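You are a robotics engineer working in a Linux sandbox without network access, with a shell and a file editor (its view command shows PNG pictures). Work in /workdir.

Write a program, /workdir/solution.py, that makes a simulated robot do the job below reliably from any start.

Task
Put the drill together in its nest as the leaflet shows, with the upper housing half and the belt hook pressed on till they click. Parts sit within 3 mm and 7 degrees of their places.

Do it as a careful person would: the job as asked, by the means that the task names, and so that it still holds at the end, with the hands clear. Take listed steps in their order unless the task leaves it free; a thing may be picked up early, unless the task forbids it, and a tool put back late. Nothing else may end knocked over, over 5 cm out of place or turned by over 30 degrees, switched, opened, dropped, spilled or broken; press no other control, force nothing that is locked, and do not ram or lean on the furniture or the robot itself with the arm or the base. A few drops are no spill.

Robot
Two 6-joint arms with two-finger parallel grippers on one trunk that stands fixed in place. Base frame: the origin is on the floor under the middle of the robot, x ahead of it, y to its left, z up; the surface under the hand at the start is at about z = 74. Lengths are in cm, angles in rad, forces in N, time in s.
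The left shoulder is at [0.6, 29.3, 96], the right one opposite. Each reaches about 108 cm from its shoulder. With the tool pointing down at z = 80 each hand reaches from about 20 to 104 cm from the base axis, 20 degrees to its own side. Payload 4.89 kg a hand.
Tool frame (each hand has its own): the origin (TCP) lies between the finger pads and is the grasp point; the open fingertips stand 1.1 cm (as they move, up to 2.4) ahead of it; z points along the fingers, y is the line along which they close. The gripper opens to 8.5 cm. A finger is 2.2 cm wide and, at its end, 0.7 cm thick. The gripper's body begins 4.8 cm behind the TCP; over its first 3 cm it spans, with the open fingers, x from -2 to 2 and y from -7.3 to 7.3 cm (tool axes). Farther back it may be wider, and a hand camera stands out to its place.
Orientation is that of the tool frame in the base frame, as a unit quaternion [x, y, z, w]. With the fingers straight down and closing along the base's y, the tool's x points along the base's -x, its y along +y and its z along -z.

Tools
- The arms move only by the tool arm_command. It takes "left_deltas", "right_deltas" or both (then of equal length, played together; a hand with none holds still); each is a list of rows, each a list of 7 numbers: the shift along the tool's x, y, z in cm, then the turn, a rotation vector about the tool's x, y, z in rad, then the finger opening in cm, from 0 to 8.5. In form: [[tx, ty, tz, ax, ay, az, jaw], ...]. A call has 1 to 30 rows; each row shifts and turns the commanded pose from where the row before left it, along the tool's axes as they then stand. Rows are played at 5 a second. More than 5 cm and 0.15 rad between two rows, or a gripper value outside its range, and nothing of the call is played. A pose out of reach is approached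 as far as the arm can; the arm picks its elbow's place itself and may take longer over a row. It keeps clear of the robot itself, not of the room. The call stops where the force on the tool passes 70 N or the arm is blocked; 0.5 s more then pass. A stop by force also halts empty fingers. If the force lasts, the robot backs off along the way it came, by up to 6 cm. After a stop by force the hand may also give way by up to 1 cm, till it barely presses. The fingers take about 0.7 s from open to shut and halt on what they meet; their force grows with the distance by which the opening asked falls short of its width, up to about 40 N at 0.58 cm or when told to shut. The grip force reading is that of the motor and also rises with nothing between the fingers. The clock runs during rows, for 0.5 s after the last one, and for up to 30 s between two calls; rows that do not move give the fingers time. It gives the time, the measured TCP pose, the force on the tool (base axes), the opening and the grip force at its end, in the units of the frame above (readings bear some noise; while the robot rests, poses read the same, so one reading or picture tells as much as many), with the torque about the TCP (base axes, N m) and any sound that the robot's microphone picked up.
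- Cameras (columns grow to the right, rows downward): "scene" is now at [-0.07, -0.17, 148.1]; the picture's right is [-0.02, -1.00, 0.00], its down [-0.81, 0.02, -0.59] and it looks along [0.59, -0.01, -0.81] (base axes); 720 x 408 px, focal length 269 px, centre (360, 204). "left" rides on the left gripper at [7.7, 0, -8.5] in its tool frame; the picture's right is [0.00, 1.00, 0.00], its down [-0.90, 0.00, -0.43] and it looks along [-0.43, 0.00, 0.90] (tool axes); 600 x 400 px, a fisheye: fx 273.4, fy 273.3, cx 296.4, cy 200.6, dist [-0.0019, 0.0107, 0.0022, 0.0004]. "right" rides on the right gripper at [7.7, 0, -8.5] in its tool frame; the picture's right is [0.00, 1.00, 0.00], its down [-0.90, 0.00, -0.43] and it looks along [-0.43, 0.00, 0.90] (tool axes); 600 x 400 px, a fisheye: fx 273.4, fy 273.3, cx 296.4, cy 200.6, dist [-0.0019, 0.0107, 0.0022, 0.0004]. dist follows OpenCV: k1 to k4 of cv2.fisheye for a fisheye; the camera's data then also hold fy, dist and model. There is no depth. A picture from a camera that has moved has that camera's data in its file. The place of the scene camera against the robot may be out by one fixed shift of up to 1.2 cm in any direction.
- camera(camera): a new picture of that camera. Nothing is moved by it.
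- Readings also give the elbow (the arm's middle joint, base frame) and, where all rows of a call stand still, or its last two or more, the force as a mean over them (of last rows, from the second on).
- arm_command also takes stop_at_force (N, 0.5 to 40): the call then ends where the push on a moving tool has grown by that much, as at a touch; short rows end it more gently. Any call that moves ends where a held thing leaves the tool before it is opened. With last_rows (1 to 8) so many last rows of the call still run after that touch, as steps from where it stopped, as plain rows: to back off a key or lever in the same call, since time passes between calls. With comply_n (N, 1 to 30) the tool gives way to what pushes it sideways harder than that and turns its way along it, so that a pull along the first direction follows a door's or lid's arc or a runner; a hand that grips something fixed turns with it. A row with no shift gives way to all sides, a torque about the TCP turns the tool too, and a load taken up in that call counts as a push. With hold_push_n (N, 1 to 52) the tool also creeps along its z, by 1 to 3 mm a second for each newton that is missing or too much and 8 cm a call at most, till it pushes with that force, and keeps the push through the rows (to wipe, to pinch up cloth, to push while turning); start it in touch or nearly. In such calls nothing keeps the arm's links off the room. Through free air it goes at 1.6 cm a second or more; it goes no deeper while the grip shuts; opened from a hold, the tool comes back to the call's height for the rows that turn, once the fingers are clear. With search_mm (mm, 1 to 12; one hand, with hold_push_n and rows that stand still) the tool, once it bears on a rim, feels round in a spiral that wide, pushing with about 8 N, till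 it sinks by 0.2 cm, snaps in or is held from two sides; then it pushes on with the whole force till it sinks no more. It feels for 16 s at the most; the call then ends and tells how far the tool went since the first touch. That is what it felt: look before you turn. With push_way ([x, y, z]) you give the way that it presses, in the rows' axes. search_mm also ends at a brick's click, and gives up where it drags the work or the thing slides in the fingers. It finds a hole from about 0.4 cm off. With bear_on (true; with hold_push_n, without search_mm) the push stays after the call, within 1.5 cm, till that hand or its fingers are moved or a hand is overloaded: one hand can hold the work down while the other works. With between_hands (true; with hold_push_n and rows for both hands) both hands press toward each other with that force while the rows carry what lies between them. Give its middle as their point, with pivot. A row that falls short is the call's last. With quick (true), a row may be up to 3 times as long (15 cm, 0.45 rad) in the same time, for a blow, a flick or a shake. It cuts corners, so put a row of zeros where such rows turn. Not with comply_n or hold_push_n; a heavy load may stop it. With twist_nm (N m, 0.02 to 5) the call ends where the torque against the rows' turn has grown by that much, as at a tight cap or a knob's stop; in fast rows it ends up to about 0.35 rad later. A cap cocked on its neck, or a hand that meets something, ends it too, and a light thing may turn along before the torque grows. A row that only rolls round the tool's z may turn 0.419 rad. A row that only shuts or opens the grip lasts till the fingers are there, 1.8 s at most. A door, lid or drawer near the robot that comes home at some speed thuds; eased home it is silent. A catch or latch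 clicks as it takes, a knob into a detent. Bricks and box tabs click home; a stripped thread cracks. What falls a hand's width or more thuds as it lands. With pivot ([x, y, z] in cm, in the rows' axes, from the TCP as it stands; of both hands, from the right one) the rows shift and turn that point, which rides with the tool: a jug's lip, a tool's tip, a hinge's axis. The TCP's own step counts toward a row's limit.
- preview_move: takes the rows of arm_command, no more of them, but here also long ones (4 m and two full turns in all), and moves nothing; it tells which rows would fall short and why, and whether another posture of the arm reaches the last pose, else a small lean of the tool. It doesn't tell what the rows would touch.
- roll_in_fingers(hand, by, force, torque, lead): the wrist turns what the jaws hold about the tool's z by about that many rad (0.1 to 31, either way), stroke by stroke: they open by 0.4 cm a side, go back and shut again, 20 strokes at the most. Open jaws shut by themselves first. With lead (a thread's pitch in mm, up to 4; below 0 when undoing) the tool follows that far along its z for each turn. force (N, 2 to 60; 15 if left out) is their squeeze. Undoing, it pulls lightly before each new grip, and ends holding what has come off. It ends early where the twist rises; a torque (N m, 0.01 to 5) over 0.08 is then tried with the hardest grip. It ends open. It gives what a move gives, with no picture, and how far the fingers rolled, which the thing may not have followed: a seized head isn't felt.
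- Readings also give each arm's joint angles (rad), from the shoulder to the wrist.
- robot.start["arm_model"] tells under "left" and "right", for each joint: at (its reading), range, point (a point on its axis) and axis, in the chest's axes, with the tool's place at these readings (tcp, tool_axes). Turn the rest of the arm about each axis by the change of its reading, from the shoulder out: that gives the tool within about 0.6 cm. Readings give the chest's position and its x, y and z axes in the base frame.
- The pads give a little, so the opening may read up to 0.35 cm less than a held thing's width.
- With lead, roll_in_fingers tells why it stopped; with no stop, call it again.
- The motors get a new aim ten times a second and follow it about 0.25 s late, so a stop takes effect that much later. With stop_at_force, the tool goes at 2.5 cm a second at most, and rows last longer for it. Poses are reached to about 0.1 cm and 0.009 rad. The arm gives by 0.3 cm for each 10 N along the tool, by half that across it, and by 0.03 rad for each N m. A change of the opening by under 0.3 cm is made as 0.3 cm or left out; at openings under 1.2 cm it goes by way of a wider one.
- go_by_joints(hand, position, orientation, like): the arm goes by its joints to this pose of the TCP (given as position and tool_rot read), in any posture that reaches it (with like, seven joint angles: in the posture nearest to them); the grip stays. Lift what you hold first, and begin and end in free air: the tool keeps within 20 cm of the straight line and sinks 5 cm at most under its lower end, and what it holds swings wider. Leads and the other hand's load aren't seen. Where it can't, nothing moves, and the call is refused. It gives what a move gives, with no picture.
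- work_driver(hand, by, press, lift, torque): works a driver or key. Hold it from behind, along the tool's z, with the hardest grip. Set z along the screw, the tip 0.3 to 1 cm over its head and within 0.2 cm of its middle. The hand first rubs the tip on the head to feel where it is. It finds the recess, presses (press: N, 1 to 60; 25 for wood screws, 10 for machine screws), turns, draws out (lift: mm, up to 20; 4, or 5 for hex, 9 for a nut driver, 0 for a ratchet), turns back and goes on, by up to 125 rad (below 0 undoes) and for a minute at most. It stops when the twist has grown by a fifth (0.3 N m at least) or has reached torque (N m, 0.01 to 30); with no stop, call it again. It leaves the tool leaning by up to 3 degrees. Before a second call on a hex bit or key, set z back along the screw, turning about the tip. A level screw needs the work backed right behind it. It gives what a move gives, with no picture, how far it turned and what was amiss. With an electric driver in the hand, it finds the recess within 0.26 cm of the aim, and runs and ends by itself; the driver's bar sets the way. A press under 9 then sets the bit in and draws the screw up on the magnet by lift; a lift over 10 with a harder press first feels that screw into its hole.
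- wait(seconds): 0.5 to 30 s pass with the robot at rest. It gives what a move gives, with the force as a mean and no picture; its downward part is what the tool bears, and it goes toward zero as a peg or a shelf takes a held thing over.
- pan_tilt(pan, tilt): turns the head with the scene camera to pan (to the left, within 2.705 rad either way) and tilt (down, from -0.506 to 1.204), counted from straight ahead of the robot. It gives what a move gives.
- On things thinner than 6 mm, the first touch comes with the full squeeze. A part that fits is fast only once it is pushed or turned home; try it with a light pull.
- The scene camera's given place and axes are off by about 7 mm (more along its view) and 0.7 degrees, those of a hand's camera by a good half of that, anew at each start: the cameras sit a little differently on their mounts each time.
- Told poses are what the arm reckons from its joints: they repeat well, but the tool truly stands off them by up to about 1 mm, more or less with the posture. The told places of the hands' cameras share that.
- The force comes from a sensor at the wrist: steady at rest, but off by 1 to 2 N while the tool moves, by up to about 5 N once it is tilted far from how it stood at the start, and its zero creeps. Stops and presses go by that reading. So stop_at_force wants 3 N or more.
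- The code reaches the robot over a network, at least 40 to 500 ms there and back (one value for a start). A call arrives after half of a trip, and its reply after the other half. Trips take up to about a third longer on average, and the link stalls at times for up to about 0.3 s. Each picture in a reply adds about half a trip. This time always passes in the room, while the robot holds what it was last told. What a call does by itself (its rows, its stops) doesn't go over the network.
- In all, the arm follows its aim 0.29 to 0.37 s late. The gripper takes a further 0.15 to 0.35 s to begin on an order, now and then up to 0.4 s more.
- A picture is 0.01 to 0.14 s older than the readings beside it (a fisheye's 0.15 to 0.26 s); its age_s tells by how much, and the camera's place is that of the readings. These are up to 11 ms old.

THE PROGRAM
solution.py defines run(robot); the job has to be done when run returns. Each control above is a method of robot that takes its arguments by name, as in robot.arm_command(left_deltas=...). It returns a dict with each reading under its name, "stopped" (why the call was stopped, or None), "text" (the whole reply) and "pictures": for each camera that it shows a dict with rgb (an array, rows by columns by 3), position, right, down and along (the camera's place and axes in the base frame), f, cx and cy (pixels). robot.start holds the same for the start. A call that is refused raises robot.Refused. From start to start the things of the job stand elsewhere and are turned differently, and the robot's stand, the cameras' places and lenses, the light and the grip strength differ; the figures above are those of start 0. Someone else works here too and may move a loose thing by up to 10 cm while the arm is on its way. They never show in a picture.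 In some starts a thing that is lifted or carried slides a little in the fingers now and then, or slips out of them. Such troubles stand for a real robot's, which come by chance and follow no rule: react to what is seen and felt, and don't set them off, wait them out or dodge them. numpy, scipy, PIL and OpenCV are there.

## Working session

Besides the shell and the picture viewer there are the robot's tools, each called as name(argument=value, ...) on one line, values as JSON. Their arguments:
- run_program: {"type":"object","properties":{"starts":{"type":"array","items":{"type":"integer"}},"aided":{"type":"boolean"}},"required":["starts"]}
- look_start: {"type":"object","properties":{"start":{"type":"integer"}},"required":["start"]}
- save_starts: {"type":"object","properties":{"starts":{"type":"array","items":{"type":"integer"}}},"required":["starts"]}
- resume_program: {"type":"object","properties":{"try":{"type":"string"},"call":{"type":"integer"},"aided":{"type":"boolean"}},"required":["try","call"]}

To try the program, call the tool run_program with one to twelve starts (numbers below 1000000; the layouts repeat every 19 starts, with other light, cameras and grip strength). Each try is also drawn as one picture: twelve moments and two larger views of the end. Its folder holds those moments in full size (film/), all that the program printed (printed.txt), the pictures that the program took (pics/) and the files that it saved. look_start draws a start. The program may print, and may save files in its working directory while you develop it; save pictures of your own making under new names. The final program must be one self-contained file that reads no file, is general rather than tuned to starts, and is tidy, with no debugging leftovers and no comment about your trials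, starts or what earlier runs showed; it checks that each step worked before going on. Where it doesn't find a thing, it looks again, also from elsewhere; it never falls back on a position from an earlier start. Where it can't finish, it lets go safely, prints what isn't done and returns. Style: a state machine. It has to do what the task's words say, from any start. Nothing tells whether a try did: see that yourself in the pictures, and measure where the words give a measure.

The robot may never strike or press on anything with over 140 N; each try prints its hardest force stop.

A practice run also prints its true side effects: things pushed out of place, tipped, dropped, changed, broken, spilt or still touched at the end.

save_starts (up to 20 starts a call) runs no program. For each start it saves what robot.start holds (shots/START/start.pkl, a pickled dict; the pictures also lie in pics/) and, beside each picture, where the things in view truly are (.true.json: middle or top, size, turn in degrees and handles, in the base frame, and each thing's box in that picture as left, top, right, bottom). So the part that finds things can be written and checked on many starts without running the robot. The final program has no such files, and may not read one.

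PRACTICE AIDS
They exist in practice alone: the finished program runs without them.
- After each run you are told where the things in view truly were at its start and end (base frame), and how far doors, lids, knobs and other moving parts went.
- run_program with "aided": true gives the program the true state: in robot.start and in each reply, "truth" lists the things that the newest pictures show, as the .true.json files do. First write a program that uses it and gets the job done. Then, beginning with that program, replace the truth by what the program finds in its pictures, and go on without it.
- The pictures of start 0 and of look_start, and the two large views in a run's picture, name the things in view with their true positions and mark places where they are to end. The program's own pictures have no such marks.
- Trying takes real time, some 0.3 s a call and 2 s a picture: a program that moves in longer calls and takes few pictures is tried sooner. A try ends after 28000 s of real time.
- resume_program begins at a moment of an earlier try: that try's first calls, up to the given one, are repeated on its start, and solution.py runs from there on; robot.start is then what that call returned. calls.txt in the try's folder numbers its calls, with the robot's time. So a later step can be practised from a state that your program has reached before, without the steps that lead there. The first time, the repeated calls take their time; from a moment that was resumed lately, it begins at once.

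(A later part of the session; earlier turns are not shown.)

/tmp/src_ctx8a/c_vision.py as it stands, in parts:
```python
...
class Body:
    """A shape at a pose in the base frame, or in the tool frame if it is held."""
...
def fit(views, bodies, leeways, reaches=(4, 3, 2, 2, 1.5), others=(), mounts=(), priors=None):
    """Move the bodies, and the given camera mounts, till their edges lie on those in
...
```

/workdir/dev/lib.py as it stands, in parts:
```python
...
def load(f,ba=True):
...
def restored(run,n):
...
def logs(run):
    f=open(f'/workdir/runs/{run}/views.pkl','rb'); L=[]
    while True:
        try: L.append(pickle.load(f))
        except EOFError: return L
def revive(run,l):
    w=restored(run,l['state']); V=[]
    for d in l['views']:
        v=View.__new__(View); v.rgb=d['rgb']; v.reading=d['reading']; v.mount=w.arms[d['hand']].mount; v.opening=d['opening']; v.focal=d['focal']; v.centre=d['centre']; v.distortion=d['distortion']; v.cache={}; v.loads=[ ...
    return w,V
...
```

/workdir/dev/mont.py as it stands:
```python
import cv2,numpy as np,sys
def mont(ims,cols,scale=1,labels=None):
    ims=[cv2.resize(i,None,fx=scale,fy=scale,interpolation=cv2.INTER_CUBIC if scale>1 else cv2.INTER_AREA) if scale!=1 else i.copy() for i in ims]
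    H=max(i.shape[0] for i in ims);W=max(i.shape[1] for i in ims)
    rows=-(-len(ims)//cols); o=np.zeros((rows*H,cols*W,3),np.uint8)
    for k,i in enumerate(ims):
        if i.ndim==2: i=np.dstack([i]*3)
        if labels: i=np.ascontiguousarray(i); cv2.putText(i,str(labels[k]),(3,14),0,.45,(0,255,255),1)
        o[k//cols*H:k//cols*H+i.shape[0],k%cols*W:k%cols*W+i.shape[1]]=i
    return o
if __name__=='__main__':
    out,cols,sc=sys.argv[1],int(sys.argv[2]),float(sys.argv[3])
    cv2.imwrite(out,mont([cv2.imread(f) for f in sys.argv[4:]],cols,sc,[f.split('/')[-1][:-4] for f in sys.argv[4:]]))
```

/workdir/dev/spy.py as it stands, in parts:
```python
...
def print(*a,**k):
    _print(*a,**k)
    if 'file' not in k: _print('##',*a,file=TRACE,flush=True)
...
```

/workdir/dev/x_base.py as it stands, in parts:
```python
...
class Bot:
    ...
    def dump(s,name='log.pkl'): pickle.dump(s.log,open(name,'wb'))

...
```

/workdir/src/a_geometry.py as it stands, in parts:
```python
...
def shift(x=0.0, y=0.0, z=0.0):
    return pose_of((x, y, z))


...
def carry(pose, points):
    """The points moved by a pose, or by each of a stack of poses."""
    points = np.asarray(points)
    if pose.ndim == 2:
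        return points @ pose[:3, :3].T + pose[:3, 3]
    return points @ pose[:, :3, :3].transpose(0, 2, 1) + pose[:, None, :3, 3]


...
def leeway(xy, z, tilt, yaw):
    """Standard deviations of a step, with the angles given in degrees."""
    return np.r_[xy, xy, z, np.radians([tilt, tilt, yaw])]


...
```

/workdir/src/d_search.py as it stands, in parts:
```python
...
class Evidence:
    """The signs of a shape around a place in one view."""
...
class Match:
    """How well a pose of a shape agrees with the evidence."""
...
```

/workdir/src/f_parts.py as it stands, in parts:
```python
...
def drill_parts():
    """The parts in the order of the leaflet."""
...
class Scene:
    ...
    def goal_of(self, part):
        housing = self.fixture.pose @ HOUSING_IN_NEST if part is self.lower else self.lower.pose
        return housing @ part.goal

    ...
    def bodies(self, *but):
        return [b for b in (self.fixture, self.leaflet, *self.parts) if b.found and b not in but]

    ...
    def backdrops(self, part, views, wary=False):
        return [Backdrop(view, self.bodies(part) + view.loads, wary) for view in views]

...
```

View /workdir/runs/036_start203/film.png

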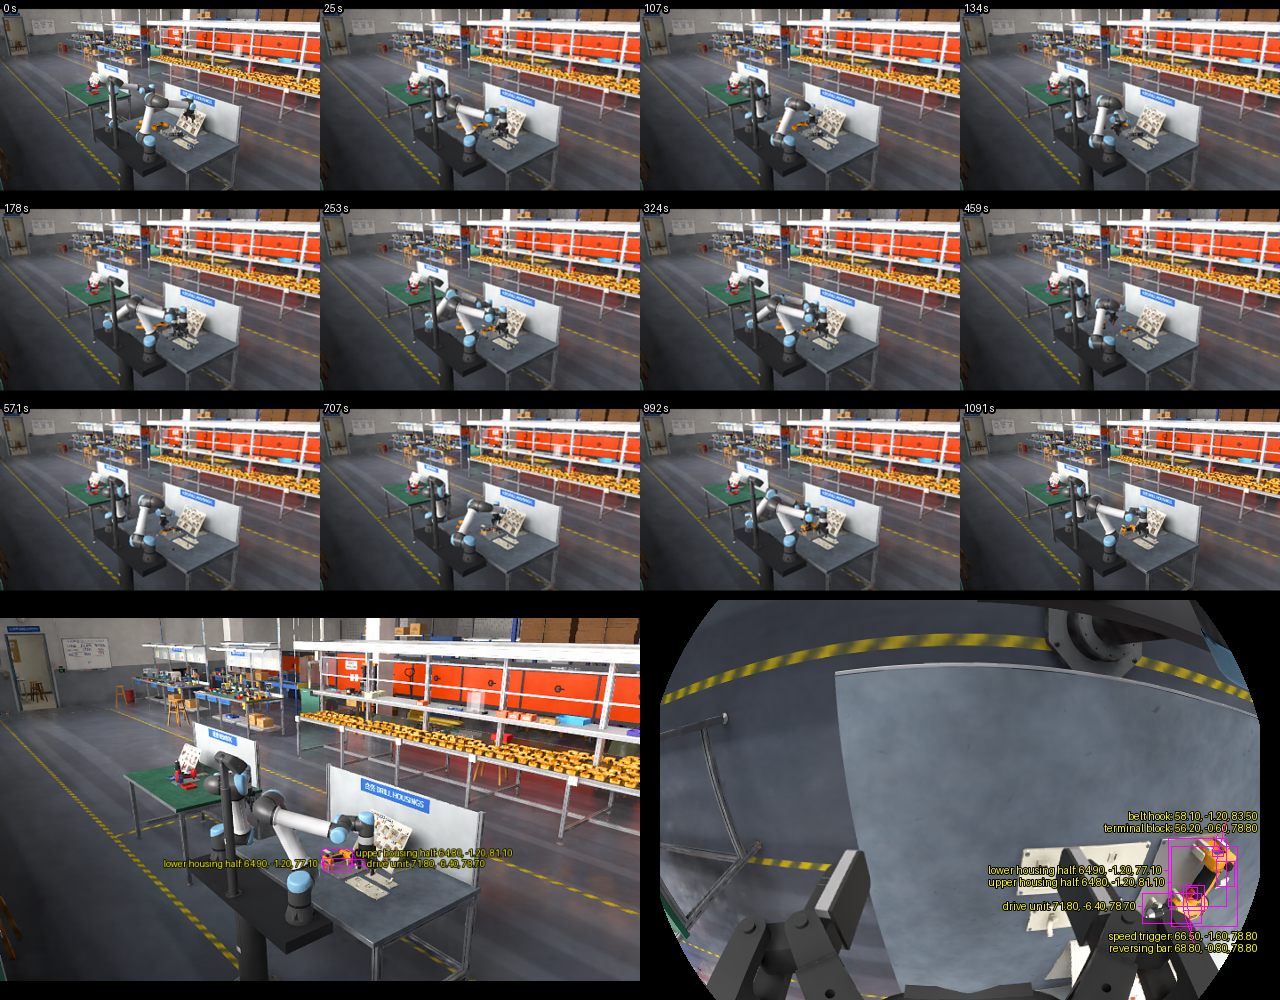

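```bash
cd /workdir/dev; export OMP_NUM_THREADS=1 OPENBLAS_NUM_THREADS=1; cat ../src/c_vision.py; cat ../src/d_search.py
```

```text
# ----------------------------------------------------------------------------
# Pictures, and fitting shapes to their edges.
# ----------------------------------------------------------------------------

TOOL_IN_CAMERA = inverse(pose_of((7.7, 0, -8.5), np.array(
    [[0, 1, 0], unit([-0.9022, 0, -0.4313]), unit([-0.4313, 0, 0.9022])]).T))
OPPONENT = np.float32([[0.33, 0.34, 0.33], [0.6, -0.6, 0], [0.3, 0.3, -0.6]])


class Mount:
    """Where a hand's camera truly sits, relative to where it is told to be, and the
    small shift that makes this arm's readings agree with the other's."""

    def __init__(self):
        self.pose = np.eye(4)
        self.bias = np.zeros(3)
        self.rays = None


class View:
    """One picture of a hand's fisheye camera."""

    def __init__(self, picture, mount, opening, loads=()):
        self.rgb, self.mount, self.opening, self.loads = picture["rgb"], mount, opening, list(loads)
        u, _, vt = np.linalg.svd(np.array([picture[k] for k in ("right", "down", "along")]))
        self.reading = pose_of(picture["position"], (u @ vt).T)
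        self.focal = np.float32([picture["f"], picture.get("fy", picture["f"])])
        self.centre = np.float32([picture["cx"], picture["cy"]])
        self.distortion = np.float32(picture.get("dist", np.zeros(4)))
        self.cache = {}

    @property
    def told(self):
        return shift(*self.mount.bias) @ self.reading

    @property
    def tool(self):
        return self.told @ TOOL_IN_CAMERA

    @property
    def camera(self):
        return self.told @ self.mount.pose

    @property
    def eye(self):
        return self.camera[:3, 3]

    def image_of(self, local):
        """The pixels of points given in the camera's frame."""
        off_axis = np.hypot(local[..., 0], local[..., 1]) + 1e-9
        angle = np.arctan2(off_axis, local[..., 2])
        k, square = self.distortion, angle * angle
        bent = angle * (1 + square * (k[0] + square * (k[1] + square * (k[2] + square * k[3]))))
        return local[..., :2] * (bent / off_axis)[..., None] * self.focal + self.centre

    def pixels(self, points):
        return self.image_of(carry(inverse(self.camera), points))

    def local_rays(self):
        """The direction of each pixel in the camera's frame."""
        if self.mount.rays is None:
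            flat = (np.indices(self.rgb.shape[1::-1]).T - self.centre) / self.focal
            bent = np.linalg.norm(flat, axis=-1, keepdims=True) + 1e-9
            angle, k = bent, self.distortion
            for _ in range(6):
                square = angle * angle
                angle = bent / (1 + square * (k[0] + square * (k[1] + square * (k[2] + square * k[3]))))
            self.mount.rays = np.float32(np.concatenate([flat / bent * np.sin(angle), np.cos(angle)], -1))
        return self.mount.rays

    @staticmethod
    def sample(image, pixels, blend=cv2.INTER_LINEAR):
        """The image's values at an array of pixels; 0 outside the image."""
        flat = pixels.reshape(-1, 2).astype(np.float32)
        count = len(flat)
        grid = np.zeros((count // 512 + 1, 512, 2), np.float32)
        grid.reshape(-1, 2)[:count] = flat
        values = cv2.remap(image, grid, None, blend)
        return values.reshape(-1, *image.shape[2:])[:count].reshape(pixels.shape[:-1] + image.shape[2:])

    def remembered(self, key, make):
        if key not in self.cache:
            self.cache[key] = make()
        return self.cache[key]

    def lit(self):
        """The mask of pixels within the lens's circle."""
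        def make():
            mask = np.zeros(self.rgb.shape[:2], np.uint8)
            cv2.circle(mask, tuple(int(c) for c in self.centre), 296, 1, -1)
            mask[:2] = mask[-2:] = mask[:, :2] = mask[:, -2:] = 0
            return mask
        return self.remembered("lit", make)

    def outline(self, solids, pose, grow):
        """The mask of pixels that the solids cover."""
        mask = np.zeros(self.rgb.shape[:2], np.uint8)
        for solid in solids:
            ends = np.array([e[:2] for e in solid.edges])
            points = np.concatenate([ends[:, 0] + t * (ends[:, 1] - ends[:, 0]) for t in (0, 0.5, 1)])
            pixels = self.pixels(carry(pose, points)).clip(-2000, 2000)
            cv2.fillConvexPoly(mask, cv2.convexHull(np.int32(pixels * 8)), 1, shift=3)
        return cv2.dilate(mask, np.ones((2 * grow + 1,) * 2, np.uint8))

    def free(self):
        """The mask of pixels that the hand does not cover."""
        def make():
            return self.lit() & (1 - self.outline(hand_solids(self.opening), self.tool, 2))
        return self.remembered(("free", self.mount.pose.round(2).tobytes()), make)

    def gradients(self, blur):
        """The gradients of brightness and of two colour differences, along u and v."""
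        def make():
            image = cv2.GaussianBlur(self.rgb.astype(np.float32) @ OPPONENT.T, (0, 0), blur)
            return [cv2.Scharr(image, -1, *way) / 32 for way in ((1, 0), (0, 1))]
        return self.remembered(("gradients", blur), make)

    def edge_fields(self):
        """The cosine and sine of twice the gradient's direction, fading off the edges."""
        def make():
            gu, gv = self.gradients(0.7)
            cos, sin = (gu * gu - gv * gv).sum(2), 2 * (gu * gv).sum(2)
            ridge = cv2.dilate(np.hypot(cos, sin), np.ones((3, 3), np.uint8)) + 16
            return cos / ridge, sin / ridge
        return self.remembered("edges", make)

    def edge_strength(self, pixels, normals, blur):
        """How strong an edge across the given normals is at the pixels."""
        gu, gv = (self.sample(g, pixels) for g in self.gradients(blur))
        nu, nv = normals[..., :1].astype(np.float32), normals[..., 1:].astype(np.float32)
        across, along = gu * nu + gv * nv, gv * nu - gu * nv
        return np.sqrt((across * across - along * along).sum(-1).clip(0))


class Body:
    """A shape at a pose in the base frame, or in the tool frame if it is held."""

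    def __init__(self, shape, pose, held=False, name=None):
        self.shape, self.pose, self.held, self.name = shape, np.array(pose), held, name

    def pose_in(self, view):
        return view.tool @ self.pose if self.held else self.pose

    @property
    def position(self):
        return self.pose[:3, 3]

    @property
    def middle(self):
        return carry(self.pose, self.shape.middle)

    def lowest(self):
        return carry(self.pose, self.shape.corners)[:, 2].min()


def unhidden(view, points, others):
    """Which points in the base frame none of the other bodies hides in the view."""
    clear = np.ones(len(points), bool)
    eye = view.eye
    sight = unit(points - eye)
    for other in others:
        pose = other.pose_in(view)
        towards = pose[:3, 3] - eye
        near = clear & (np.linalg.norm(np.cross(sight, towards), axis=1) < other.shape.radius)
        if near.any():
            back = inverse(pose)
            clear[near] = ~other.shape.hides(carry(back, points[near]), carry(back, eye))
    return clear


def edges_in_view(view, body, others=()):
    """The indices of the body's edge points that the view shows."""
    pose = body.pose_in(view)
    seen = body.shape.edges_seen(carry(inverse(pose), view.eye))
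    points = carry(pose, body.shape.points[seen])
    mask = view.lit() if body.name == "fingers" else view.free()
    inside = view.sample(mask, view.pixels(points), cv2.INTER_NEAREST) > 0
    seen, points = seen[inside], points[inside]
    return seen[unhidden(view, points, [o for o in others if o is not body])]


def edge_geometry(view, pose, shape, seen):
    """For edge points: their places, pixels, normals in the picture, and the
    gradient in space of their pixel along that normal."""
    points = carry(pose, shape.points[seen])
    moved = view.pixels(points + np.vstack([np.zeros(3), 0.01 * np.eye(3)])[:, None])
    slopes = (moved[1:] - moved[0]) / 0.01
    tangents = np.einsum("nk,knj->nj", shape.tangents[seen] @ pose[:3, :3].T, slopes)
    normals = unit(tangents)[:, ::-1] * [1, -1]
    return points, moved[0], normals, np.einsum("knj,nj->nk", slopes, normals)


def edge_offsets(view, pixels, normals, reach):
    """How far along each normal the likeliest edge lies, and how sure that is."""
    blur = 0.7 if reach < 5 else 1.2
    step = max(0.5, reach / 12)
    along = np.arange(-reach - step, reach + 1.5 * step, step)
    strength = view.edge_strength(pixels[:, None] + along[:, None] * normals[:, None],
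                                  normals[:, None], blur)
    before, middle, after = strength[:, :-2], strength[:, 1:-1], strength[:, 2:]
    peak = (middle >= before) & (middle > after)
    merit = peak * middle / (middle + 12) * np.exp(-(along[1:-1] / reach) ** 2)
    best = merit.argmax(1)
    rows = np.arange(len(best))
    a, b, c = before[rows, best], middle[rows, best], after[rows, best]
    offsets = along[1:-1][best] + step * 0.5 * (a - c) / np.minimum(a - 2 * b + c, -1e-6)
    return offsets, peak[rows, best] * b * b / (b * b + 25)


def fit(views, bodies, leeways, reaches=(4, 3, 2, 2, 1.5), others=(), mounts=(), priors=None):
    """Move the bodies, and the given camera mounts, till their edges lie on those in
    the views. leeways and priors tell how far each body may be from which pose."""
    priors = priors or [b.pose.copy() for b in bodies]
    spread = np.concatenate(list(leeways) + [leeway(0.6, 0.6, 0.7, 0.7)] * len(mounts))
    stiffness = 1 / np.maximum(spread, 1e-5) ** 2
    seen = {}
    for round_, reach in enumerate(reaches):
        rows, misses, weights = [], [], []
        for (i, body), (j, view) in itertools.product(enumerate(bodies), enumerate(views)):
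            if round_ % 3 == 0:
                seen[i, j] = edges_in_view(view, body, list(others) + list(bodies))
            if len(seen[i, j]) < 4:
                continue
            pose = body.pose_in(view)
            points, pixels, normals, slopes = edge_geometry(view, pose, body.shape, seen[i, j])
            offsets, sure = edge_offsets(view, pixels, normals, reach)
            row = np.zeros((len(points), len(spread)))
            frame = view.tool[:3, :3] if body.held else np.eye(3)
            row[:, 6 * i:6 * i + 6] = np.c_[slopes @ frame, np.cross(points - pose[:3, 3], slopes) @ frame]
            if view.mount in mounts:
                k = 6 * (len(bodies) + list(mounts).index(view.mount))
                frame = view.told[:3, :3]
                row[:, k:k + 6] = -np.c_[slopes @ frame, np.cross(points - view.eye, slopes) @ frame]
            rows.append(row)
            misses.append(offsets)
            weights.append(sure * 0.5)
        if not rows:
            return
        rows, misses, weights = np.vstack(rows), np.concatenate(misses), np.concatenate(weights)
        drift = np.concatenate([step_between(p, b.pose) for p, b in zip(priors, bodies)]
                               + [step_between(np.eye(4), m.pose) for m in mounts])
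        step = np.zeros(len(spread))
        for scale in (0.7 * reach, 0.4 * reach, 0.3 * reach):
            weight = weights / (1 + ((misses - rows @ step) / scale) ** 2) ** 2
            step = np.linalg.solve((rows.T * weight) @ rows + np.diag(stiffness),
                                   rows.T @ (weight * misses) - stiffness * drift)
        for thing, change in zip(list(bodies) + list(mounts), step.reshape(-1, 6)):
            thing.pose = nudged(thing.pose, change)

# ----------------------------------------------------------------------------
# Searching the pictures for things.
# ----------------------------------------------------------------------------

# Colours relative to the mat on the table, as logarithms: brightness and its spread,
# red over green, green over blue, and the spreads of saturation and of hue.
COLOURS = {
    "table": (-0.05, 0.2, 0.0, 0.0, 0.018, 0.018),
    "glow": (-0.3, 0.3, 0.08, 0.07, 0.07, 0.025),
    "plate": (0.12, 0.23, 0.06, 0.06, 0.022, 0.022),
    "cream": (0.42, 0.27, 0.1, 0.16, 0.04, 0.02),
    "paper": (0.55, 0.25, 0.08, 0.11, 0.05, 0.03),
    "white": (0.52, 0.24, 0.08, 0.09, 0.035, 0.022),
    "metal": (-0.08, 0.38, 0.07, 0.06, 0.03, 0.024),
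    "black": (-0.85, 0.24, 0.06, 0.05, 0.03, 0.028),
    "dark": (-0.72, 0.22, -0.01, 0.03, 0.07, 0.07),
    "yellow": (0.17, 0.3, 0.13, 0.38, 0.17, 0.04),
    "gold": (-0.4, 0.3, -0.05, -0.1, 0.3, 0.12),
    "blue": (-0.15, 0.24, -0.36, -0.35, 0.16, 0.06),
    "green": (-0.48, 0.35, -0.36, 0.3, 0.22, 0.11),
    "ember": (-0.15, 0.26, 0.8, 0.58, 0.28, 0.1),
    "red": (-0.35, 0.26, 1.12, 0.16, 0.33, 0.07),
    "orange": (-0.25, 0.45, 0.49, 1.35, 0.55, 0.13),
}


def likelihood(tints, colour):
    """The logarithm of how likely each pixel's tint is for a colour."""
    light, light_spread, a, b, along, across = COLOURS[colour]
    u, v = map(float, unit((a + 1e-6, b)))
    da, db = tints[1] - a, tints[2] - b
    square = (((tints[0] - light) / light_spread) ** 2 + ((da * u + db * v) / along) ** 2
              + ((db * u - da * v) / across) ** 2)
    return -5 * np.log1p(square / 7) - float(np.log(light_spread * along * across))


def grown(image, pixels):
    return cv2.dilate(image, np.ones((2 * pixels + 1,) * 2, np.uint8))


def broad(signs, pixels):
    """What is left of a map of signs without the patches narrower than so many pixels."""
    disc = cv2.getStructuringElement(cv2.MORPH_ELLIPSE, (int(pixels) | 1,) * 2)
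    return cv2.morphologyEx(cv2.blur(np.float32(signs), (3, 3)).clip(0), cv2.MORPH_OPEN, disc)


class Backdrop:
    """What a view would show if only the known bodies were there. A wary one leaves
    out the leaflet, whose pictures look like the parts."""

    def __init__(self, view, bodies, wary=True):
        self.view = view
        faces, planes, colours = self.draw(bodies)
        rays = view.local_rays() @ np.float32(view.camera[:3, :3].T)
        planes = np.float32(np.c_[planes[:, :3], planes[:, :3] @ view.eye + planes[:, 3]])[faces]
        slopes = np.minimum(np.einsum("ijk,ijk->ij", planes[..., :3], rays), -1e-3)
        self.ranges = -planes[..., 3] / slopes * view.free()
        names, labels = np.unique(colours, return_inverse=True)
        masks = {name: np.uint8(labels == i)[faces] for i, name in enumerate(names)}
        masks["glow"] = masks["table"] & grown(masks.get("orange", masks["table"] * 0), 30)
        mat = (masks["table"] & view.free() > 0) & (self.ranges < 1.8 * (view.eye[2] - TABLE))
        logs = np.log(cv2.GaussianBlur(np.float32(view.rgb), (0, 0), 0.6) + 10)
        logs -= np.median(logs[mat if mat.sum() > 500 else view.free() > 0][::7], axis=0)
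        self.tints = logs.mean(2), logs[..., 0] - logs[..., 1], logs[..., 1] - logs[..., 2]
        self.plain = np.float32(view.free() & (1 - grown(masks.get("paper", masks["table"] * 0) * wary, 6)))
        self.seams = np.float32(grown(faces, 2) != cv2.erode(faces, np.ones((5, 5), np.uint8)))
        self.busy = cv2.GaussianBlur(np.hypot(*view.edge_fields()) ** 2 * (1 - self.seams), (0, 0), 2)
        self.trays = masks.get("cream", 0) & view.free() > 0
        self.expected = np.full(faces.shape, -1, np.float32)
        for name in COLOURS:
            usual = grown(masks[name], 2) * (1.2 - 2 * self.busy).clip(0, 1) if name in masks else 0
            self.expected = np.maximum(self.expected, likelihood(self.tints, name) - 3 * (1 - usual))

    def draw(self, bodies):
        """The image of face numbers, with each face's plane and colour."""
        view, found = self.view, []
        for body in bodies:
            shape, pose = body.shape, body.pose_in(view)
            points = carry(pose, shape.face_points)
            pixels = np.int32(view.pixels(points).clip(-2000, 2000) * 8)
            planes = shape.face_planes @ inverse(pose)
            for i in np.flatnonzero(planes @ np.r_[view.eye, 1] > 0):
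                span = slice(*shape.face_starts[i:i + 2])
                found.append((points[span, 2].max() + 0.1 * planes[i, 2], pixels[span], planes[i],
                              shape.face_colours[i]))
        found.sort(key=lambda face: face[0])
        faces = np.zeros(view.rgb.shape[:2], np.uint16)
        for number, face in enumerate(found, 1):
            cv2.fillPoly(faces, [face[1]], number, shift=3)
        return faces, np.array([np.r_[UP, -TABLE]] + [f[2] for f in found]), ["table"] + [f[3] for f in found]

    def hints(self, colour, window=np.s_[:, :]):
        """From -1 to 1: how much better a colour explains each pixel than the backdrop."""
        odds = likelihood([t[window] for t in self.tints], colour) - self.expected[window]
        if colour == "white" and self.trays.any():
            # An overexposed tray falls short of white in its blue alone.
            blue = cv2.GaussianBlur(np.float32(self.view.rgb[..., 2]), (0, 0), 0.8)
            beyond = blue[window] - min(np.percentile(blue[self.trays], 96) + 2, 249)
            odds = np.where(self.trays[window], np.maximum(odds, 0.8 * beyond), odds)
        return np.float32(np.tanh(odds / 2.5) * self.plain[window])

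    def small_hints(self, colour, pixels):
        """The hints without those of broad patches, such as glare."""
        hints = self.hints(colour)
        return (hints - 1.3 * broad(hints, pixels)).clip(-1)

    def edges(self, window=np.s_[:, :]):
        """The edges as two fields, the cosine and sine of twice their direction."""
        weights = self.plain[window] * (1 - 0.6 * self.seams[window])
        return [field[window] * weights for field in self.view.edge_fields()]


class Evidence:
    """The signs of a shape around a place in one view."""

    def __init__(self, backdrop, shape, place, reach):
        self.view, self.shape = backdrop.view, shape
        distance = np.linalg.norm(place - self.view.eye)
        self.scale = self.view.focal[0] / distance
        half = 1.3 * self.scale * reach + 4
        size = np.array(self.view.rgb.shape[1::-1])
        middle = self.view.pixels(place)
        self.low = np.int32(middle - half).clip(0, size - 8)
        high = np.int32(middle + half).clip(self.low + 8, size)
        window = np.s_[self.low[1]:high[1], self.low[0]:high[0]]
        self.maps = backdrop.edges(window) + [
            backdrop.small_hints(c, 2 * self.scale)[window] if c == "white" else backdrop.hints(c, window)
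            for c in shape.colours]
        self.ranges = np.pad((backdrop.ranges * backdrop.plain)[window][1:-1, 1:-1], 1)
        self.blur, self.soft_maps = None, None

    def blurred(self, blur):
        """The maps, blurred by a length in space; edges keep their height."""
        if blur != self.blur:
            sigma = max(blur * self.scale, 0.6)
            maps = np.array([cv2.GaussianBlur(m, (0, 0), sigma) for m in self.maps])
            maps[:2] *= np.hypot(sigma, 0.9) / 0.9
            maps[:2] /= np.maximum(np.hypot(*maps[:2]), 1)
            self.blur, self.soft_maps = blur, maps.reshape(len(maps), -1)
        return self.soft_maps

    def measure(self, poses, marks, blur):
        """For each pose: the colour signs and the area in sight, the edge signs and
        the length of edge in sight, and the whole area."""
        local = np.float32(inverse(self.view.camera) @ poses)
        maps, looked_up = self.blurred(blur), []
        for rows in marks:
            points = carry(local, rows[..., :3])
            pixels = self.view.image_of(points)
            cells = np.int32(pixels + 0.5 - self.low).clip(0, np.array(self.ranges.shape[::-1]) - 1)
            cells = cells[..., 1] * self.ranges.shape[1] + cells[..., 0]
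            distances = np.sqrt(np.einsum("...k,...k", points, points))
            looked_up.append((pixels, cells, distances < self.ranges.ravel()[cells] + 0.3 + 2 * blur))
        (_, skin, skin_shown), (starts, edge, edge_shown), (ends, _, _) = looked_up
        areas, lengths = marks[0][..., 3] * skin_shown, marks[1][..., 3] * edge_shown
        du, dv = np.moveaxis(ends - starts, -1, 0)
        along = (maps[0][edge] * (dv * dv - du * du) - maps[1][edge] * 2 * du * dv) / (du * du + dv * dv + 1e-9)
        colour = maps[2 + np.int32(marks[0][..., 4]), skin]
        sums = colour * areas, areas, along * lengths, lengths, marks[0][..., 3]
        return np.array([s.sum(-1) for s in sums])

    def roughly(self, poses, blur):
        sights = np.einsum("nji,nj->ni", poses[:, :3, :3], self.view.eye - poses[:, :3, 3]) - self.shape.middle
        keys, which = np.unique(np.int8(np.round(4 * unit(sights))), axis=0, return_inverse=True)
        marks = zip(*(self.shape.marks_towards(tuple(key)) for key in keys))
        return self.measure(poses, [np.array(rows)[which.ravel()] for rows in marks], blur)

    def exactly(self, pose):
        marks = self.shape.marks(carry(inverse(pose), self.view.eye))
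        return self.measure(pose[None], [rows[None] for rows in marks], 0.0)[:, 0]


class Match:
    """How well a pose of a shape agrees with the evidence."""

    def __init__(self, pose, evidence):
        self.pose = pose
        weights = unit([e.scale for e in evidence]) ** 2
        sums = weights @ np.array([e.exactly(pose) for e in evidence])
        self.merit = merit(evidence[0].shape, sums)
        colour, area, edges, length, whole = sums
        self.share = area / (whole + 0.01)
        self.edges = edges / (length + 1)
        self.quality = 0.5 * colour / (area + 0.3) + self.edges


def merit(shape, sums):
    colour, _, edges, length, _ = sums
    return colour + (0.3 + 0.04 * shape.radius) * (edges - 0.15 * length)


def beyond_doubt(matches):
    """Whether the first of some matches is a clear one, with no rival elsewhere."""
    if not matches:
        return False
    best = matches[0]
    rivals = [match for match in matches if apart(match.pose, best.pose)[0] > 3 and match.merit > 0.7 * best.merit]
    return best.quality > 0.4 and best.merit > 2.8 and best.share > 0.5 and not rivals


def nudged_all(poses, steps):
    moved = poses.copy()
    moved[:, :3, 3] += steps[:, :3]
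    moved[:, :3, :3] = spin(steps[:, 3:]) @ poses[:, :3, :3]
    return moved


def best_distinct(shape, poses, merits, count, distance):
    """The best poses that differ from each other."""
    half = (shape.high - shape.low) / 2
    corners = carry(poses, shape.middle + half * np.array([[1, 1, 1], [1, -1, -1], [-1, 1, -1]]))
    left, chosen = np.argsort(-merits), []
    while len(left) and len(chosen) < count:
        chosen.append(left[0])
        left = left[np.linalg.norm(corners[left] - corners[left[0]], axis=2).max(1) > distance]
    return poses[chosen]


def coarseness(shape):
    return 0.17 + 0.03 * np.linalg.norm(shape.high - shape.low)


def locate(shape, guesses, backdrops, others, freedom):
    """The best match of a shape near the guessed poses. freedom tells how far its
    height and lean may be from the guesses."""
    middles = carry(guesses, shape.middle[None])[:, 0]
    place = middles.mean(0)
    radius = np.linalg.norm(shape.high - shape.low) / 2
    reach = radius + np.linalg.norm(middles - place, axis=1).max() + 0.5
    evidence = [Evidence(b, shape, place, reach) for b in backdrops]
    weights = unit([e.scale for e in evidence]) ** 2

    def merits(poses, blur):
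        return np.concatenate([
            sum(w * merit(shape, e.roughly(poses[i:i + 1500], blur)) for w, e in zip(weights, evidence))
            for i in range(0, len(poses), 1500)])

    random = np.random.default_rng(0)
    blur, poses = coarseness(shape), guesses
    for count in (16, 8, 4):
        poses = best_distinct(shape, poses, merits(poses, blur), count, 2.5 * blur)
        spread = np.minimum(freedom, 1.2 * blur * np.repeat([1, 1.2 / radius], 3))
        for _ in range(3):
            steps = random.normal(size=(len(poses), 36, 6)) * spread
            tried = merits(nudged_all(np.repeat(poses, 36, 0), steps.reshape(-1, 6)), blur)
            best = np.argsort(-tried.reshape(-1, 36), axis=1)[:, :5, None]
            poses = nudged_all(poses, np.take_along_axis(steps, best, 1).mean(1))
            poses[:, 2, 3] += (TABLE - 0.1 - carry(poses, shape.corners)[..., 2].min(1)).clip(0)
        blur /= 2
    matches = []
    for pose in best_distinct(shape, poses, merits(poses, blur), 3, 4 * blur):
        body = Body(shape, pose)
        first = np.clip(3 * blur * max(e.scale for e in evidence), 3, 12)
        fit([b.view for b in backdrops], [body], [np.minimum(freedom, leeway(4 * blur, 4 * blur, 6, 6))],
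            np.geomspace(first, 1.5, 6), others)
        matches.append(Match(body.pose, evidence))
    return max(matches, key=lambda match: match.merit)


def likely_places(shape, backdrops, plane, count):
    """Where on a plane over the bench the colours and edges of a shape gather."""
    size = np.sort(shape.high - shape.low)[1:].prod() ** 0.5
    cell = 0.25 + size / 30
    grid = carry(plane, np.stack(np.meshgrid(*(np.arange(*span, cell) for span in BENCH), [0]), -1)[:, :, 0])
    total, weight = np.zeros(grid.shape[:2]), 1e-6
    for backdrop in backdrops:
        view = backdrop.view
        signs = np.max([backdrop.hints(c) for c in shape.colours], axis=0).clip(0)
        signs += backdrop.busy
        pixels, distances = view.pixels(grid), np.linalg.norm(grid - view.eye, axis=2)
        shown = view.sample(backdrop.ranges * backdrop.plain, pixels, cv2.INTER_NEAREST) > distances - 0.5
        total += view.sample(cv2.GaussianBlur(signs, (0, 0), 1), pixels) * shown / distances ** 3
        weight += shown / distances ** 3
    signs = total / weight - broad(total / weight, 1.6 * size / cell)
    near, far = (cv2.GaussianBlur(signs, (0, 0), share * size / cell) for share in (0.3, 0.8))
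    signs = np.float32(near - far)
    peaks = np.argwhere(signs == grown(signs, int(0.5 * size / cell) + 1))
    return [grid[i, j] for i, j in peaks[np.argsort(-signs[tuple(peaks.T)])[:count]]]
```

```bash
cd /workdir/dev; export OMP_NUM_THREADS=1 OPENBLAS_NUM_THREADS=1; cat > t63.py <<'EOF'
from lib import *
out=[]
for r in sorted(glob.glob('/workdir/runs/03[1456]*/views.pkl')):
    run=r.split('/')[-2]; L=logs(run); seen=set()
    for i,l in enumerate(L):
        if l['tag'] not in('base','seat'): continue
        if l['tag']=='base' and l['name']!='lower housing half': continue
        if l['tag']=='seat' and (l['name'] in('lower housing half','upper housing half','belt hook') or l['n'] in seen): continue
        seen.add(l['n'])
        w,V=revive(run,l); sc=w.scene; part=sc.lower
        if l['tag']=='base':
            for v in V: v.loads=[w.plan.arm.load]
            hand=L[i-1]; he=carry(hand['pose'],w.plan.part.shape.middle)-hand['truth'][hand['name']]['centre']
        else:
            he=np.zeros(3); part.pose=restored(run,L[i-1]['state']).scene.lower.pose
        ev=[Evidence(b,part.shape,part.middle,part.shape.radius+1) for b in sc.backdrops(part,V)]
        C=[]
        for x,y in itertools.product((0,.22,-.22),repeat=2):
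            s=Body(part.shape,shift(x,y)@part.pose)
            fit(V,[s],[leeway(.2,.001,.01,.5)],(5,4,3,2,1.5),sc.bodies(part)+V[-1].loads,priors=[part.pose])
            m=Match(s.pose,ev); C.append((s.pose,m.merit,m.quality,m.edges))
        out.append(dict(run=run,n=l['n'],tag=l['tag'],name=w.plan.part.name,prior=part.pose,C=C,truth=l['truth']['lower housing half'],he=he,nest=sc.goal_of(part),arm=w.plan.arm.name))
    print(run,flush=True)
pickle.dump(out,open('/tmp/base.pkl','wb'))
EOF
time python t63.py | tail -1
```

```text
036_start204
real	6m17.266s
user	6m13.243s
sys	0m2.366s
```

```bash
cd /workdir/dev; export OMP_NUM_THREADS=1 OPENBLAS_NUM_THREADS=1; cat > t64.py <<'EOF'
from lib import *
D=pickle.load(open('/tmp/base.pkl','rb')); P=drill_parts(); mid=P[0].shape.middle
def e(pose,d): return (carry(pose,mid)-d['truth']['centre'])[:2]
def stat(name,E):
    E=np.array(E); m=E.mean(0); r=np.linalg.norm(E-m,axis=1); print(f'{name:28} n={len(E)} mean{m} sd{E.std(0)} p90 {np.percentile(r,90):.2f} max {r.max():.2f} >0.2: {(r>.2).sum()}')
for tag in('base','seat'):
    S=[d for d in D if d['tag']==tag]; print(tag)
    stat('prior',[e(d['prior'],d) for d in S]); stat('nest',[e(d['nest'],d) for d in S])
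    stat('first',[e(d['C'][0][0],d) for d in S])
    for lam in(0,.05,.1,.2,.5,1):
        pick=lambda d:max(d['C'],key=lambda c:c[1]/abs(d['C'][0][1])-lam*np.linalg.norm(c[0][:2,3]-d['prior'][:2,3]))[0]
        stat(f'lam {lam}',[e(pick(d),d) for d in S])
    stat('median',[np.median([e(c[0],d) for c in d['C']],0) for d in S])
    stat('mean',[np.mean([e(c[0],d) for c in d['C']],0) for d in S])
    if tag=='base':
        stat('hand',[d['he'][:2] for d in S if 'drive' not in d['name']])
        S=[d for d in S if 'drive' not in d['name']]
        best=lambda d:max(d['C'],key=lambda c:c[1])[0]
        stat('rel prior',[e(d['prior'],d)-d['he'][:2] for d in S]);stat('rel best',[e(best(d),d)-d['he'][:2] for d in S]);stat('rel first',[e(d['C'][0][0],d)-d['he'][:2] for d in S])
        stat('rel half',[(e(best(d),d)+e(d['prior'],d))/2-d['he'][:2] for d in S])
        stat('rel mean',[np.mean([e(c[0],d) for c in d['C']],0)-d['he'][:2] for d in S])
        for nm in sorted({d['name'] for d in S}):
            stat(' best '+nm,[e(best(d),d)-d['he'][:2] for d in S if d['name']==nm]);stat(' prior '+nm,[e(d['prior'],d)-d['he'][:2] for d in S if d['name']==nm])
for d in D:
    if d['run']=='036_start203': print(d['n'],d['tag'],d['name'],d['arm'],'prior',e(d['prior'],d),'nest',e(d['nest'],d),'hand',d['he'][:2],' '.join(f"{e(c[0],d)}{c[1]:.1f}" for c in sorted(d['C'],key=lambda c:-c[1])[::2]))
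EOF
python t64.py
```

```text
base
prior                        n=170 mean[-0.08  0.03] sd[0.08 0.08] p90 0.18 max 0.31 >0.2: 15
nest                         n=170 mean[-0.11  0.03] sd[0.08 0.07] p90 0.17 max 0.24 >0.2: 1
first                        n=170 mean[-0.07  0.03] sd[0.09 0.09] p90 0.21 max 0.31 >0.2: 22
lam 0                        n=170 mean[-0.07  0.01] sd[0.09 0.09] p90 0.18 max 0.48 >0.2: 12
lam 0.05                     n=170 mean[-0.07  0.01] sd[0.09 0.09] p90 0.18 max 0.48 >0.2: 13
lam 0.1                      n=170 mean[-0.07  0.01] sd[0.09 0.09] p90 0.18 max 0.48 >0.2: 13
lam 0.2                      n=170 mean[-0.07  0.01] sd[0.09 0.09] p90 0.18 max 0.48 >0.2: 13
lam 0.5                      n=170 mean[-0.07  0.01] sd[0.09 0.08] p90 0.18 max 0.35 >0.2: 11
lam 1                        n=170 mean[-0.07  0.01] sd[0.09 0.08] p90 0.17 max 0.35 >0.2: 11
median                       n=170 mean[-0.07  0.03] sd[0.09 0.09] p90 0.21 max 0.30 >0.2: 20
mean                         n=170 mean[-0.09  0.01] sd[0.09 0.08] p90 0.18 max 0.28 >0.2: 5
hand                         n=150 mean[ 0.   -0.01] sd[0.08 0.07] p90 0.15 max 0.28 >0.2: 4
rel prior                    n=150 mean[-0.09  0.04] sd[0.07 0.09] p90 0.18 max 0.39 >0.2: 13
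rel best                     n=150 mean[-0.08  0.02] sd[0.07 0.06] p90 0.13 max 0.41 >0.2: 3
rel first                    n=150 mean[-0.08  0.04] sd[0.07 0.09] p90 0.18 max 0.35 >0.2: 14
rel half                     n=150 mean[-0.08  0.03] sd[0.06 0.06] p90 0.13 max 0.27 >0.2: 4
rel mean                     n=150 mean[-0.1   0.02] sd[0.08 0.08] p90 0.18 max 0.29 >0.2: 8
 best gear selector          n=20 mean[-0.05  0.01] sd[0.06 0.11] p90 0.20 max 0.38 >0.2: 2
 prior gear selector         n=20 mean[-0.11 -0.01] sd[0.07 0.05] p90 0.14 max 0.17 >0.2: 0
 best lamp module            n=19 mean[-0.13  0.02] sd[0.05 0.05] p90 0.09 max 0.11 >0.2: 0
 prior lamp module           n=19 mean[-0.11  0.02] sd[0.04 0.06] p90 0.10 max 0.18 >0.2: 0
 best motor controller       n=32 mean[-0.08  0.02] sd[0.07 0.04] p90 0.13 max 0.15 >0.2: 0
 prior motor controller      n=32 mean[-0.09  0.12] sd[0.06 0.14] p90 0.21 max 0.28 >0.2: 4
 best reversing bar          n=19 mean[-0.04  0.03] sd[0.07 0.05] p90 0.13 max 0.14 >0.2: 0
 prior reversing bar         n=19 mean[-0.02  0.02] sd[0.09 0.06] p90 0.14 max 0.32 >0.2: 1
 best speed trigger          n=21 mean[-0.04  0.03] sd[0.07 0.05] p90 0.12 max 0.19 >0.2: 0
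 prior speed trigger         n=21 mean[-0.06  0.  ] sd[0.04 0.04] p90 0.09 max 0.10 >0.2: 0
 best terminal block         n=19 mean[-0.11  0.03] sd[0.05 0.05] p90 0.13 max 0.15 >0.2: 0
 prior terminal block        n=19 mean[-0.07  0.05] sd[0.05 0.05] p90 0.08 max 0.17 >0.2: 0
 best upper housing half     n=20 mean[-0.11  0.02] sd[0.06 0.05] p90 0.12 max 0.16 >0.2: 0
 prior upper housing half    n=20 mean[-0.13 -0.01] sd[0.08 0.04] p90 0.12 max 0.26 >0.2: 1
seat
prior                        n=170 mean[-0.08  0.03] sd[0.08 0.09] p90 0.20 max 0.32 >0.2: 16
nest                         n=170 mean[-0.11  0.03] sd[0.08 0.08] p90 0.17 max 0.23 >0.2: 4
first                        n=170 mean[-0.08  0.03] sd[0.07 0.08] p90 0.19 max 0.26 >0.2: 16
lam 0                        n=170 mean[-0.08  0.01] sd[0.08 0.07] p90 0.15 max 0.26 >0.2: 6
lam 0.05                     n=170 mean[-0.08  0.01] sd[0.08 0.07] p90 0.15 max 0.26 >0.2: 6
lam 0.1                      n=170 mean[-0.08  0.01] sd[0.08 0.07] p90 0.15 max 0.26 >0.2: 7
lam 0.2                      n=170 mean[-0.08  0.01] sd[0.08 0.07] p90 0.15 max 0.26 >0.2: 7
lam 0.5                      n=170 mean[-0.08  0.01] sd[0.08 0.07] p90 0.15 max 0.26 >0.2: 6
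lam 1                        n=170 mean[-0.08  0.01] sd[0.08 0.07] p90 0.15 max 0.24 >0.2: 5
median                       n=170 mean[-0.08  0.03] sd[0.07 0.08] p90 0.17 max 0.26 >0.2: 15
mean                         n=170 mean[-0.08  0.02] sd[0.08 0.08] p90 0.18 max 0.26 >0.2: 9
123 base drive unit left prior [-0.12 -0.01] nest [-0.06 -0.01] hand [0.07 0.06] [-0.11 -0.12]87.5 [-0.11 -0.12]87.4 [-0.11 -0.12]87.3 [-0.1   0.18]61.5 [-0.12  0.18]60.9
135 seat drive unit left prior [-0.12 -0.01] nest [-0.06 -0.01] hand [0. 0.] [ 0.   -0.02]77.1 [ 0.01 -0.02]77.0 [ 0.   -0.02]76.9 [-0.   -0.01]76.8 [-0.26 -0.12]41.4
198 base speed trigger right prior [-0.   -0.02] nest [-0.06 -0.01] hand [0.06 0.01] [ 0.2  -0.03]47.1 [ 0.1  -0.02]45.3 [ 0.09 -0.19]43.2 [-0.11  0.02]33.6 [-0.13 -0.16]25.1
211 seat speed trigger right prior [-0.1  -0.02] nest [-0.16 -0.01] hand [0. 0.] [ 0.1 -0.1]53.2 [-0.07 -0.08]51.2 [-0.16 -0.06]47.7 [0.11 0.15]39.7 [-0.19  0.07]35.0
227 base motor controller right prior [ 0.1 -0.1] nest [-0.16 -0.01] hand [ 0.17 -0.04] [-0.01 -0.08]47.8 [ 0.01 -0.12]44.4 [0.01 0.01]42.1 [ 0.17 -0.16]33.5 [0.29 0.12]28.8
237 seat motor controller right prior [ 0.1 -0.1] nest [-0.16 -0.01] hand [0. 0.] [-0.05 -0.02]50.4 [ 0.01 -0.03]48.7 [ 0.14 -0.07]40.7 [-0.06 -0.32]36.3 [ 0.2  -0.35]24.7
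254 base terminal block right prior [-0.06 -0.02] nest [-0.16 -0.01] hand [ 0.05 -0.1 ] [-0.08 -0.02]30.5 [-0.06 -0.06]30.1 [-0.05 -0.1 ]27.7 [-0.29 -0.01]25.6 [-0.25 -0.28]16.5
267 seat terminal block right prior [-0.06 -0.02] nest [-0.16 -0.01] hand [0. 0.] [-0.15 -0.05]42.3 [-0.13 -0.06]41.7 [-0.18 -0.09]40.1 [-0.15  0.17]32.0 [-0.05  0.18]30.8
283 base lamp module right prior [-0.12 -0.06] nest [-0.16 -0.01] hand [ 0.04 -0.07] [-0.06 -0.14]13.6 [-0.09 -0.14]13.0 [-0.26 -0.12]11.0 [-0.01  0.04]7.0 [-0.09  0.13]3.9
295 seat lamp module right prior [-0.02 -0.06] nest [-0.06 -0.01] hand [0. 0.] [-0.06 -0.18]36.6 [-0.03 -0.17]35.7 [-0.29 -0.1 ]35.5 [0.05 0.1 ]26.8 [-0.05  0.12]25.7
310 base gear selector right prior [-0.06 -0.18] nest [-0.06 -0.01] hand [ 0.02 -0.03] [ 0.04 -0.21]26.9 [0.04 0.08]21.4 [-0.04  0.08]16.1 [-0.19  0.12]10.9 [-0.25 -0.41]5.3
323 seat gear selector right prior [-0.06  0.02] nest [-0.06  0.19] hand [0. 0.] [ 0.06 -0.13]24.6 [0.08 0.07]18.9 [0.05 0.16]17.6 [-0.16 -0.03]15.5 [-0.13  0.15]11.7
362 base gear selector right prior [ 0.06 -0.13] nest [-0.06  0.19] hand [ 0.03 -0.08] [ 0.13 -0.42]12.9 [ 0.14 -0.2 ]12.1 [ 0.21 -0.22]10.8 [-0.06 -0.14]8.8 [-0.14 -0.37]4.4
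377 seat gear selector right prior [-0.04 -0.13] nest [-0.16  0.19] hand [0. 0.] [ 0.11 -0.11]27.8 [ 0.23 -0.09]25.6 [-0.18 -0.07]22.5 [-0.04 -0.35]15.3 [ 0.13 -0.41]14.9
394 base reversing bar right prior [ 0.19 -0.13] nest [-0.16  0.19] hand [-0.08 -0.01] [-0.08 -0.07]47.9 [-0.08 -0.07]47.3 [ 0.13 -0.07]46.1 [0.19 0.13]37.7 [-0.04 -0.38]33.4
409 seat reversing bar right prior [ 0.19 -0.13] nest [-0.16  0.19] hand [0. 0.] [-0.09 -0.03]37.6 [ 0.11 -0.06]36.0 [ 0.11 -0.07]34.9 [0.16 0.12]20.1 [ 0.14 -0.33]18.0
413 seat reversing bar right prior [-0.09 -0.03] nest [-0.16  0.19] hand [0. 0.] [-0.2   0.02]39.0 [-0.2   0.02]38.7 [-0.18  0.02]38.3 [-0.21 -0.28]22.9 [-0.11 -0.31]21.3
417 seat reversing bar right prior [ 0.05 -0.05] nest [-0.16  0.19] hand [0. 0.] [ 0.02 -0.04]41.8 [ 0.12 -0.07]40.8 [-0.15 -0.03]38.7 [-0.    0.18]26.8 [-0.16 -0.27]24.6
438 base upper housing half left prior [ 0.02 -0.04] nest [-0.16  0.19] hand [ 0.09 -0.06] [-0.07 -0.04]5.4 [-0.07 -0.04]5.4 [-0.07 -0.04]5.4 [ 0.21 -0.09]3.1 [0.21 0.02]2.5
```

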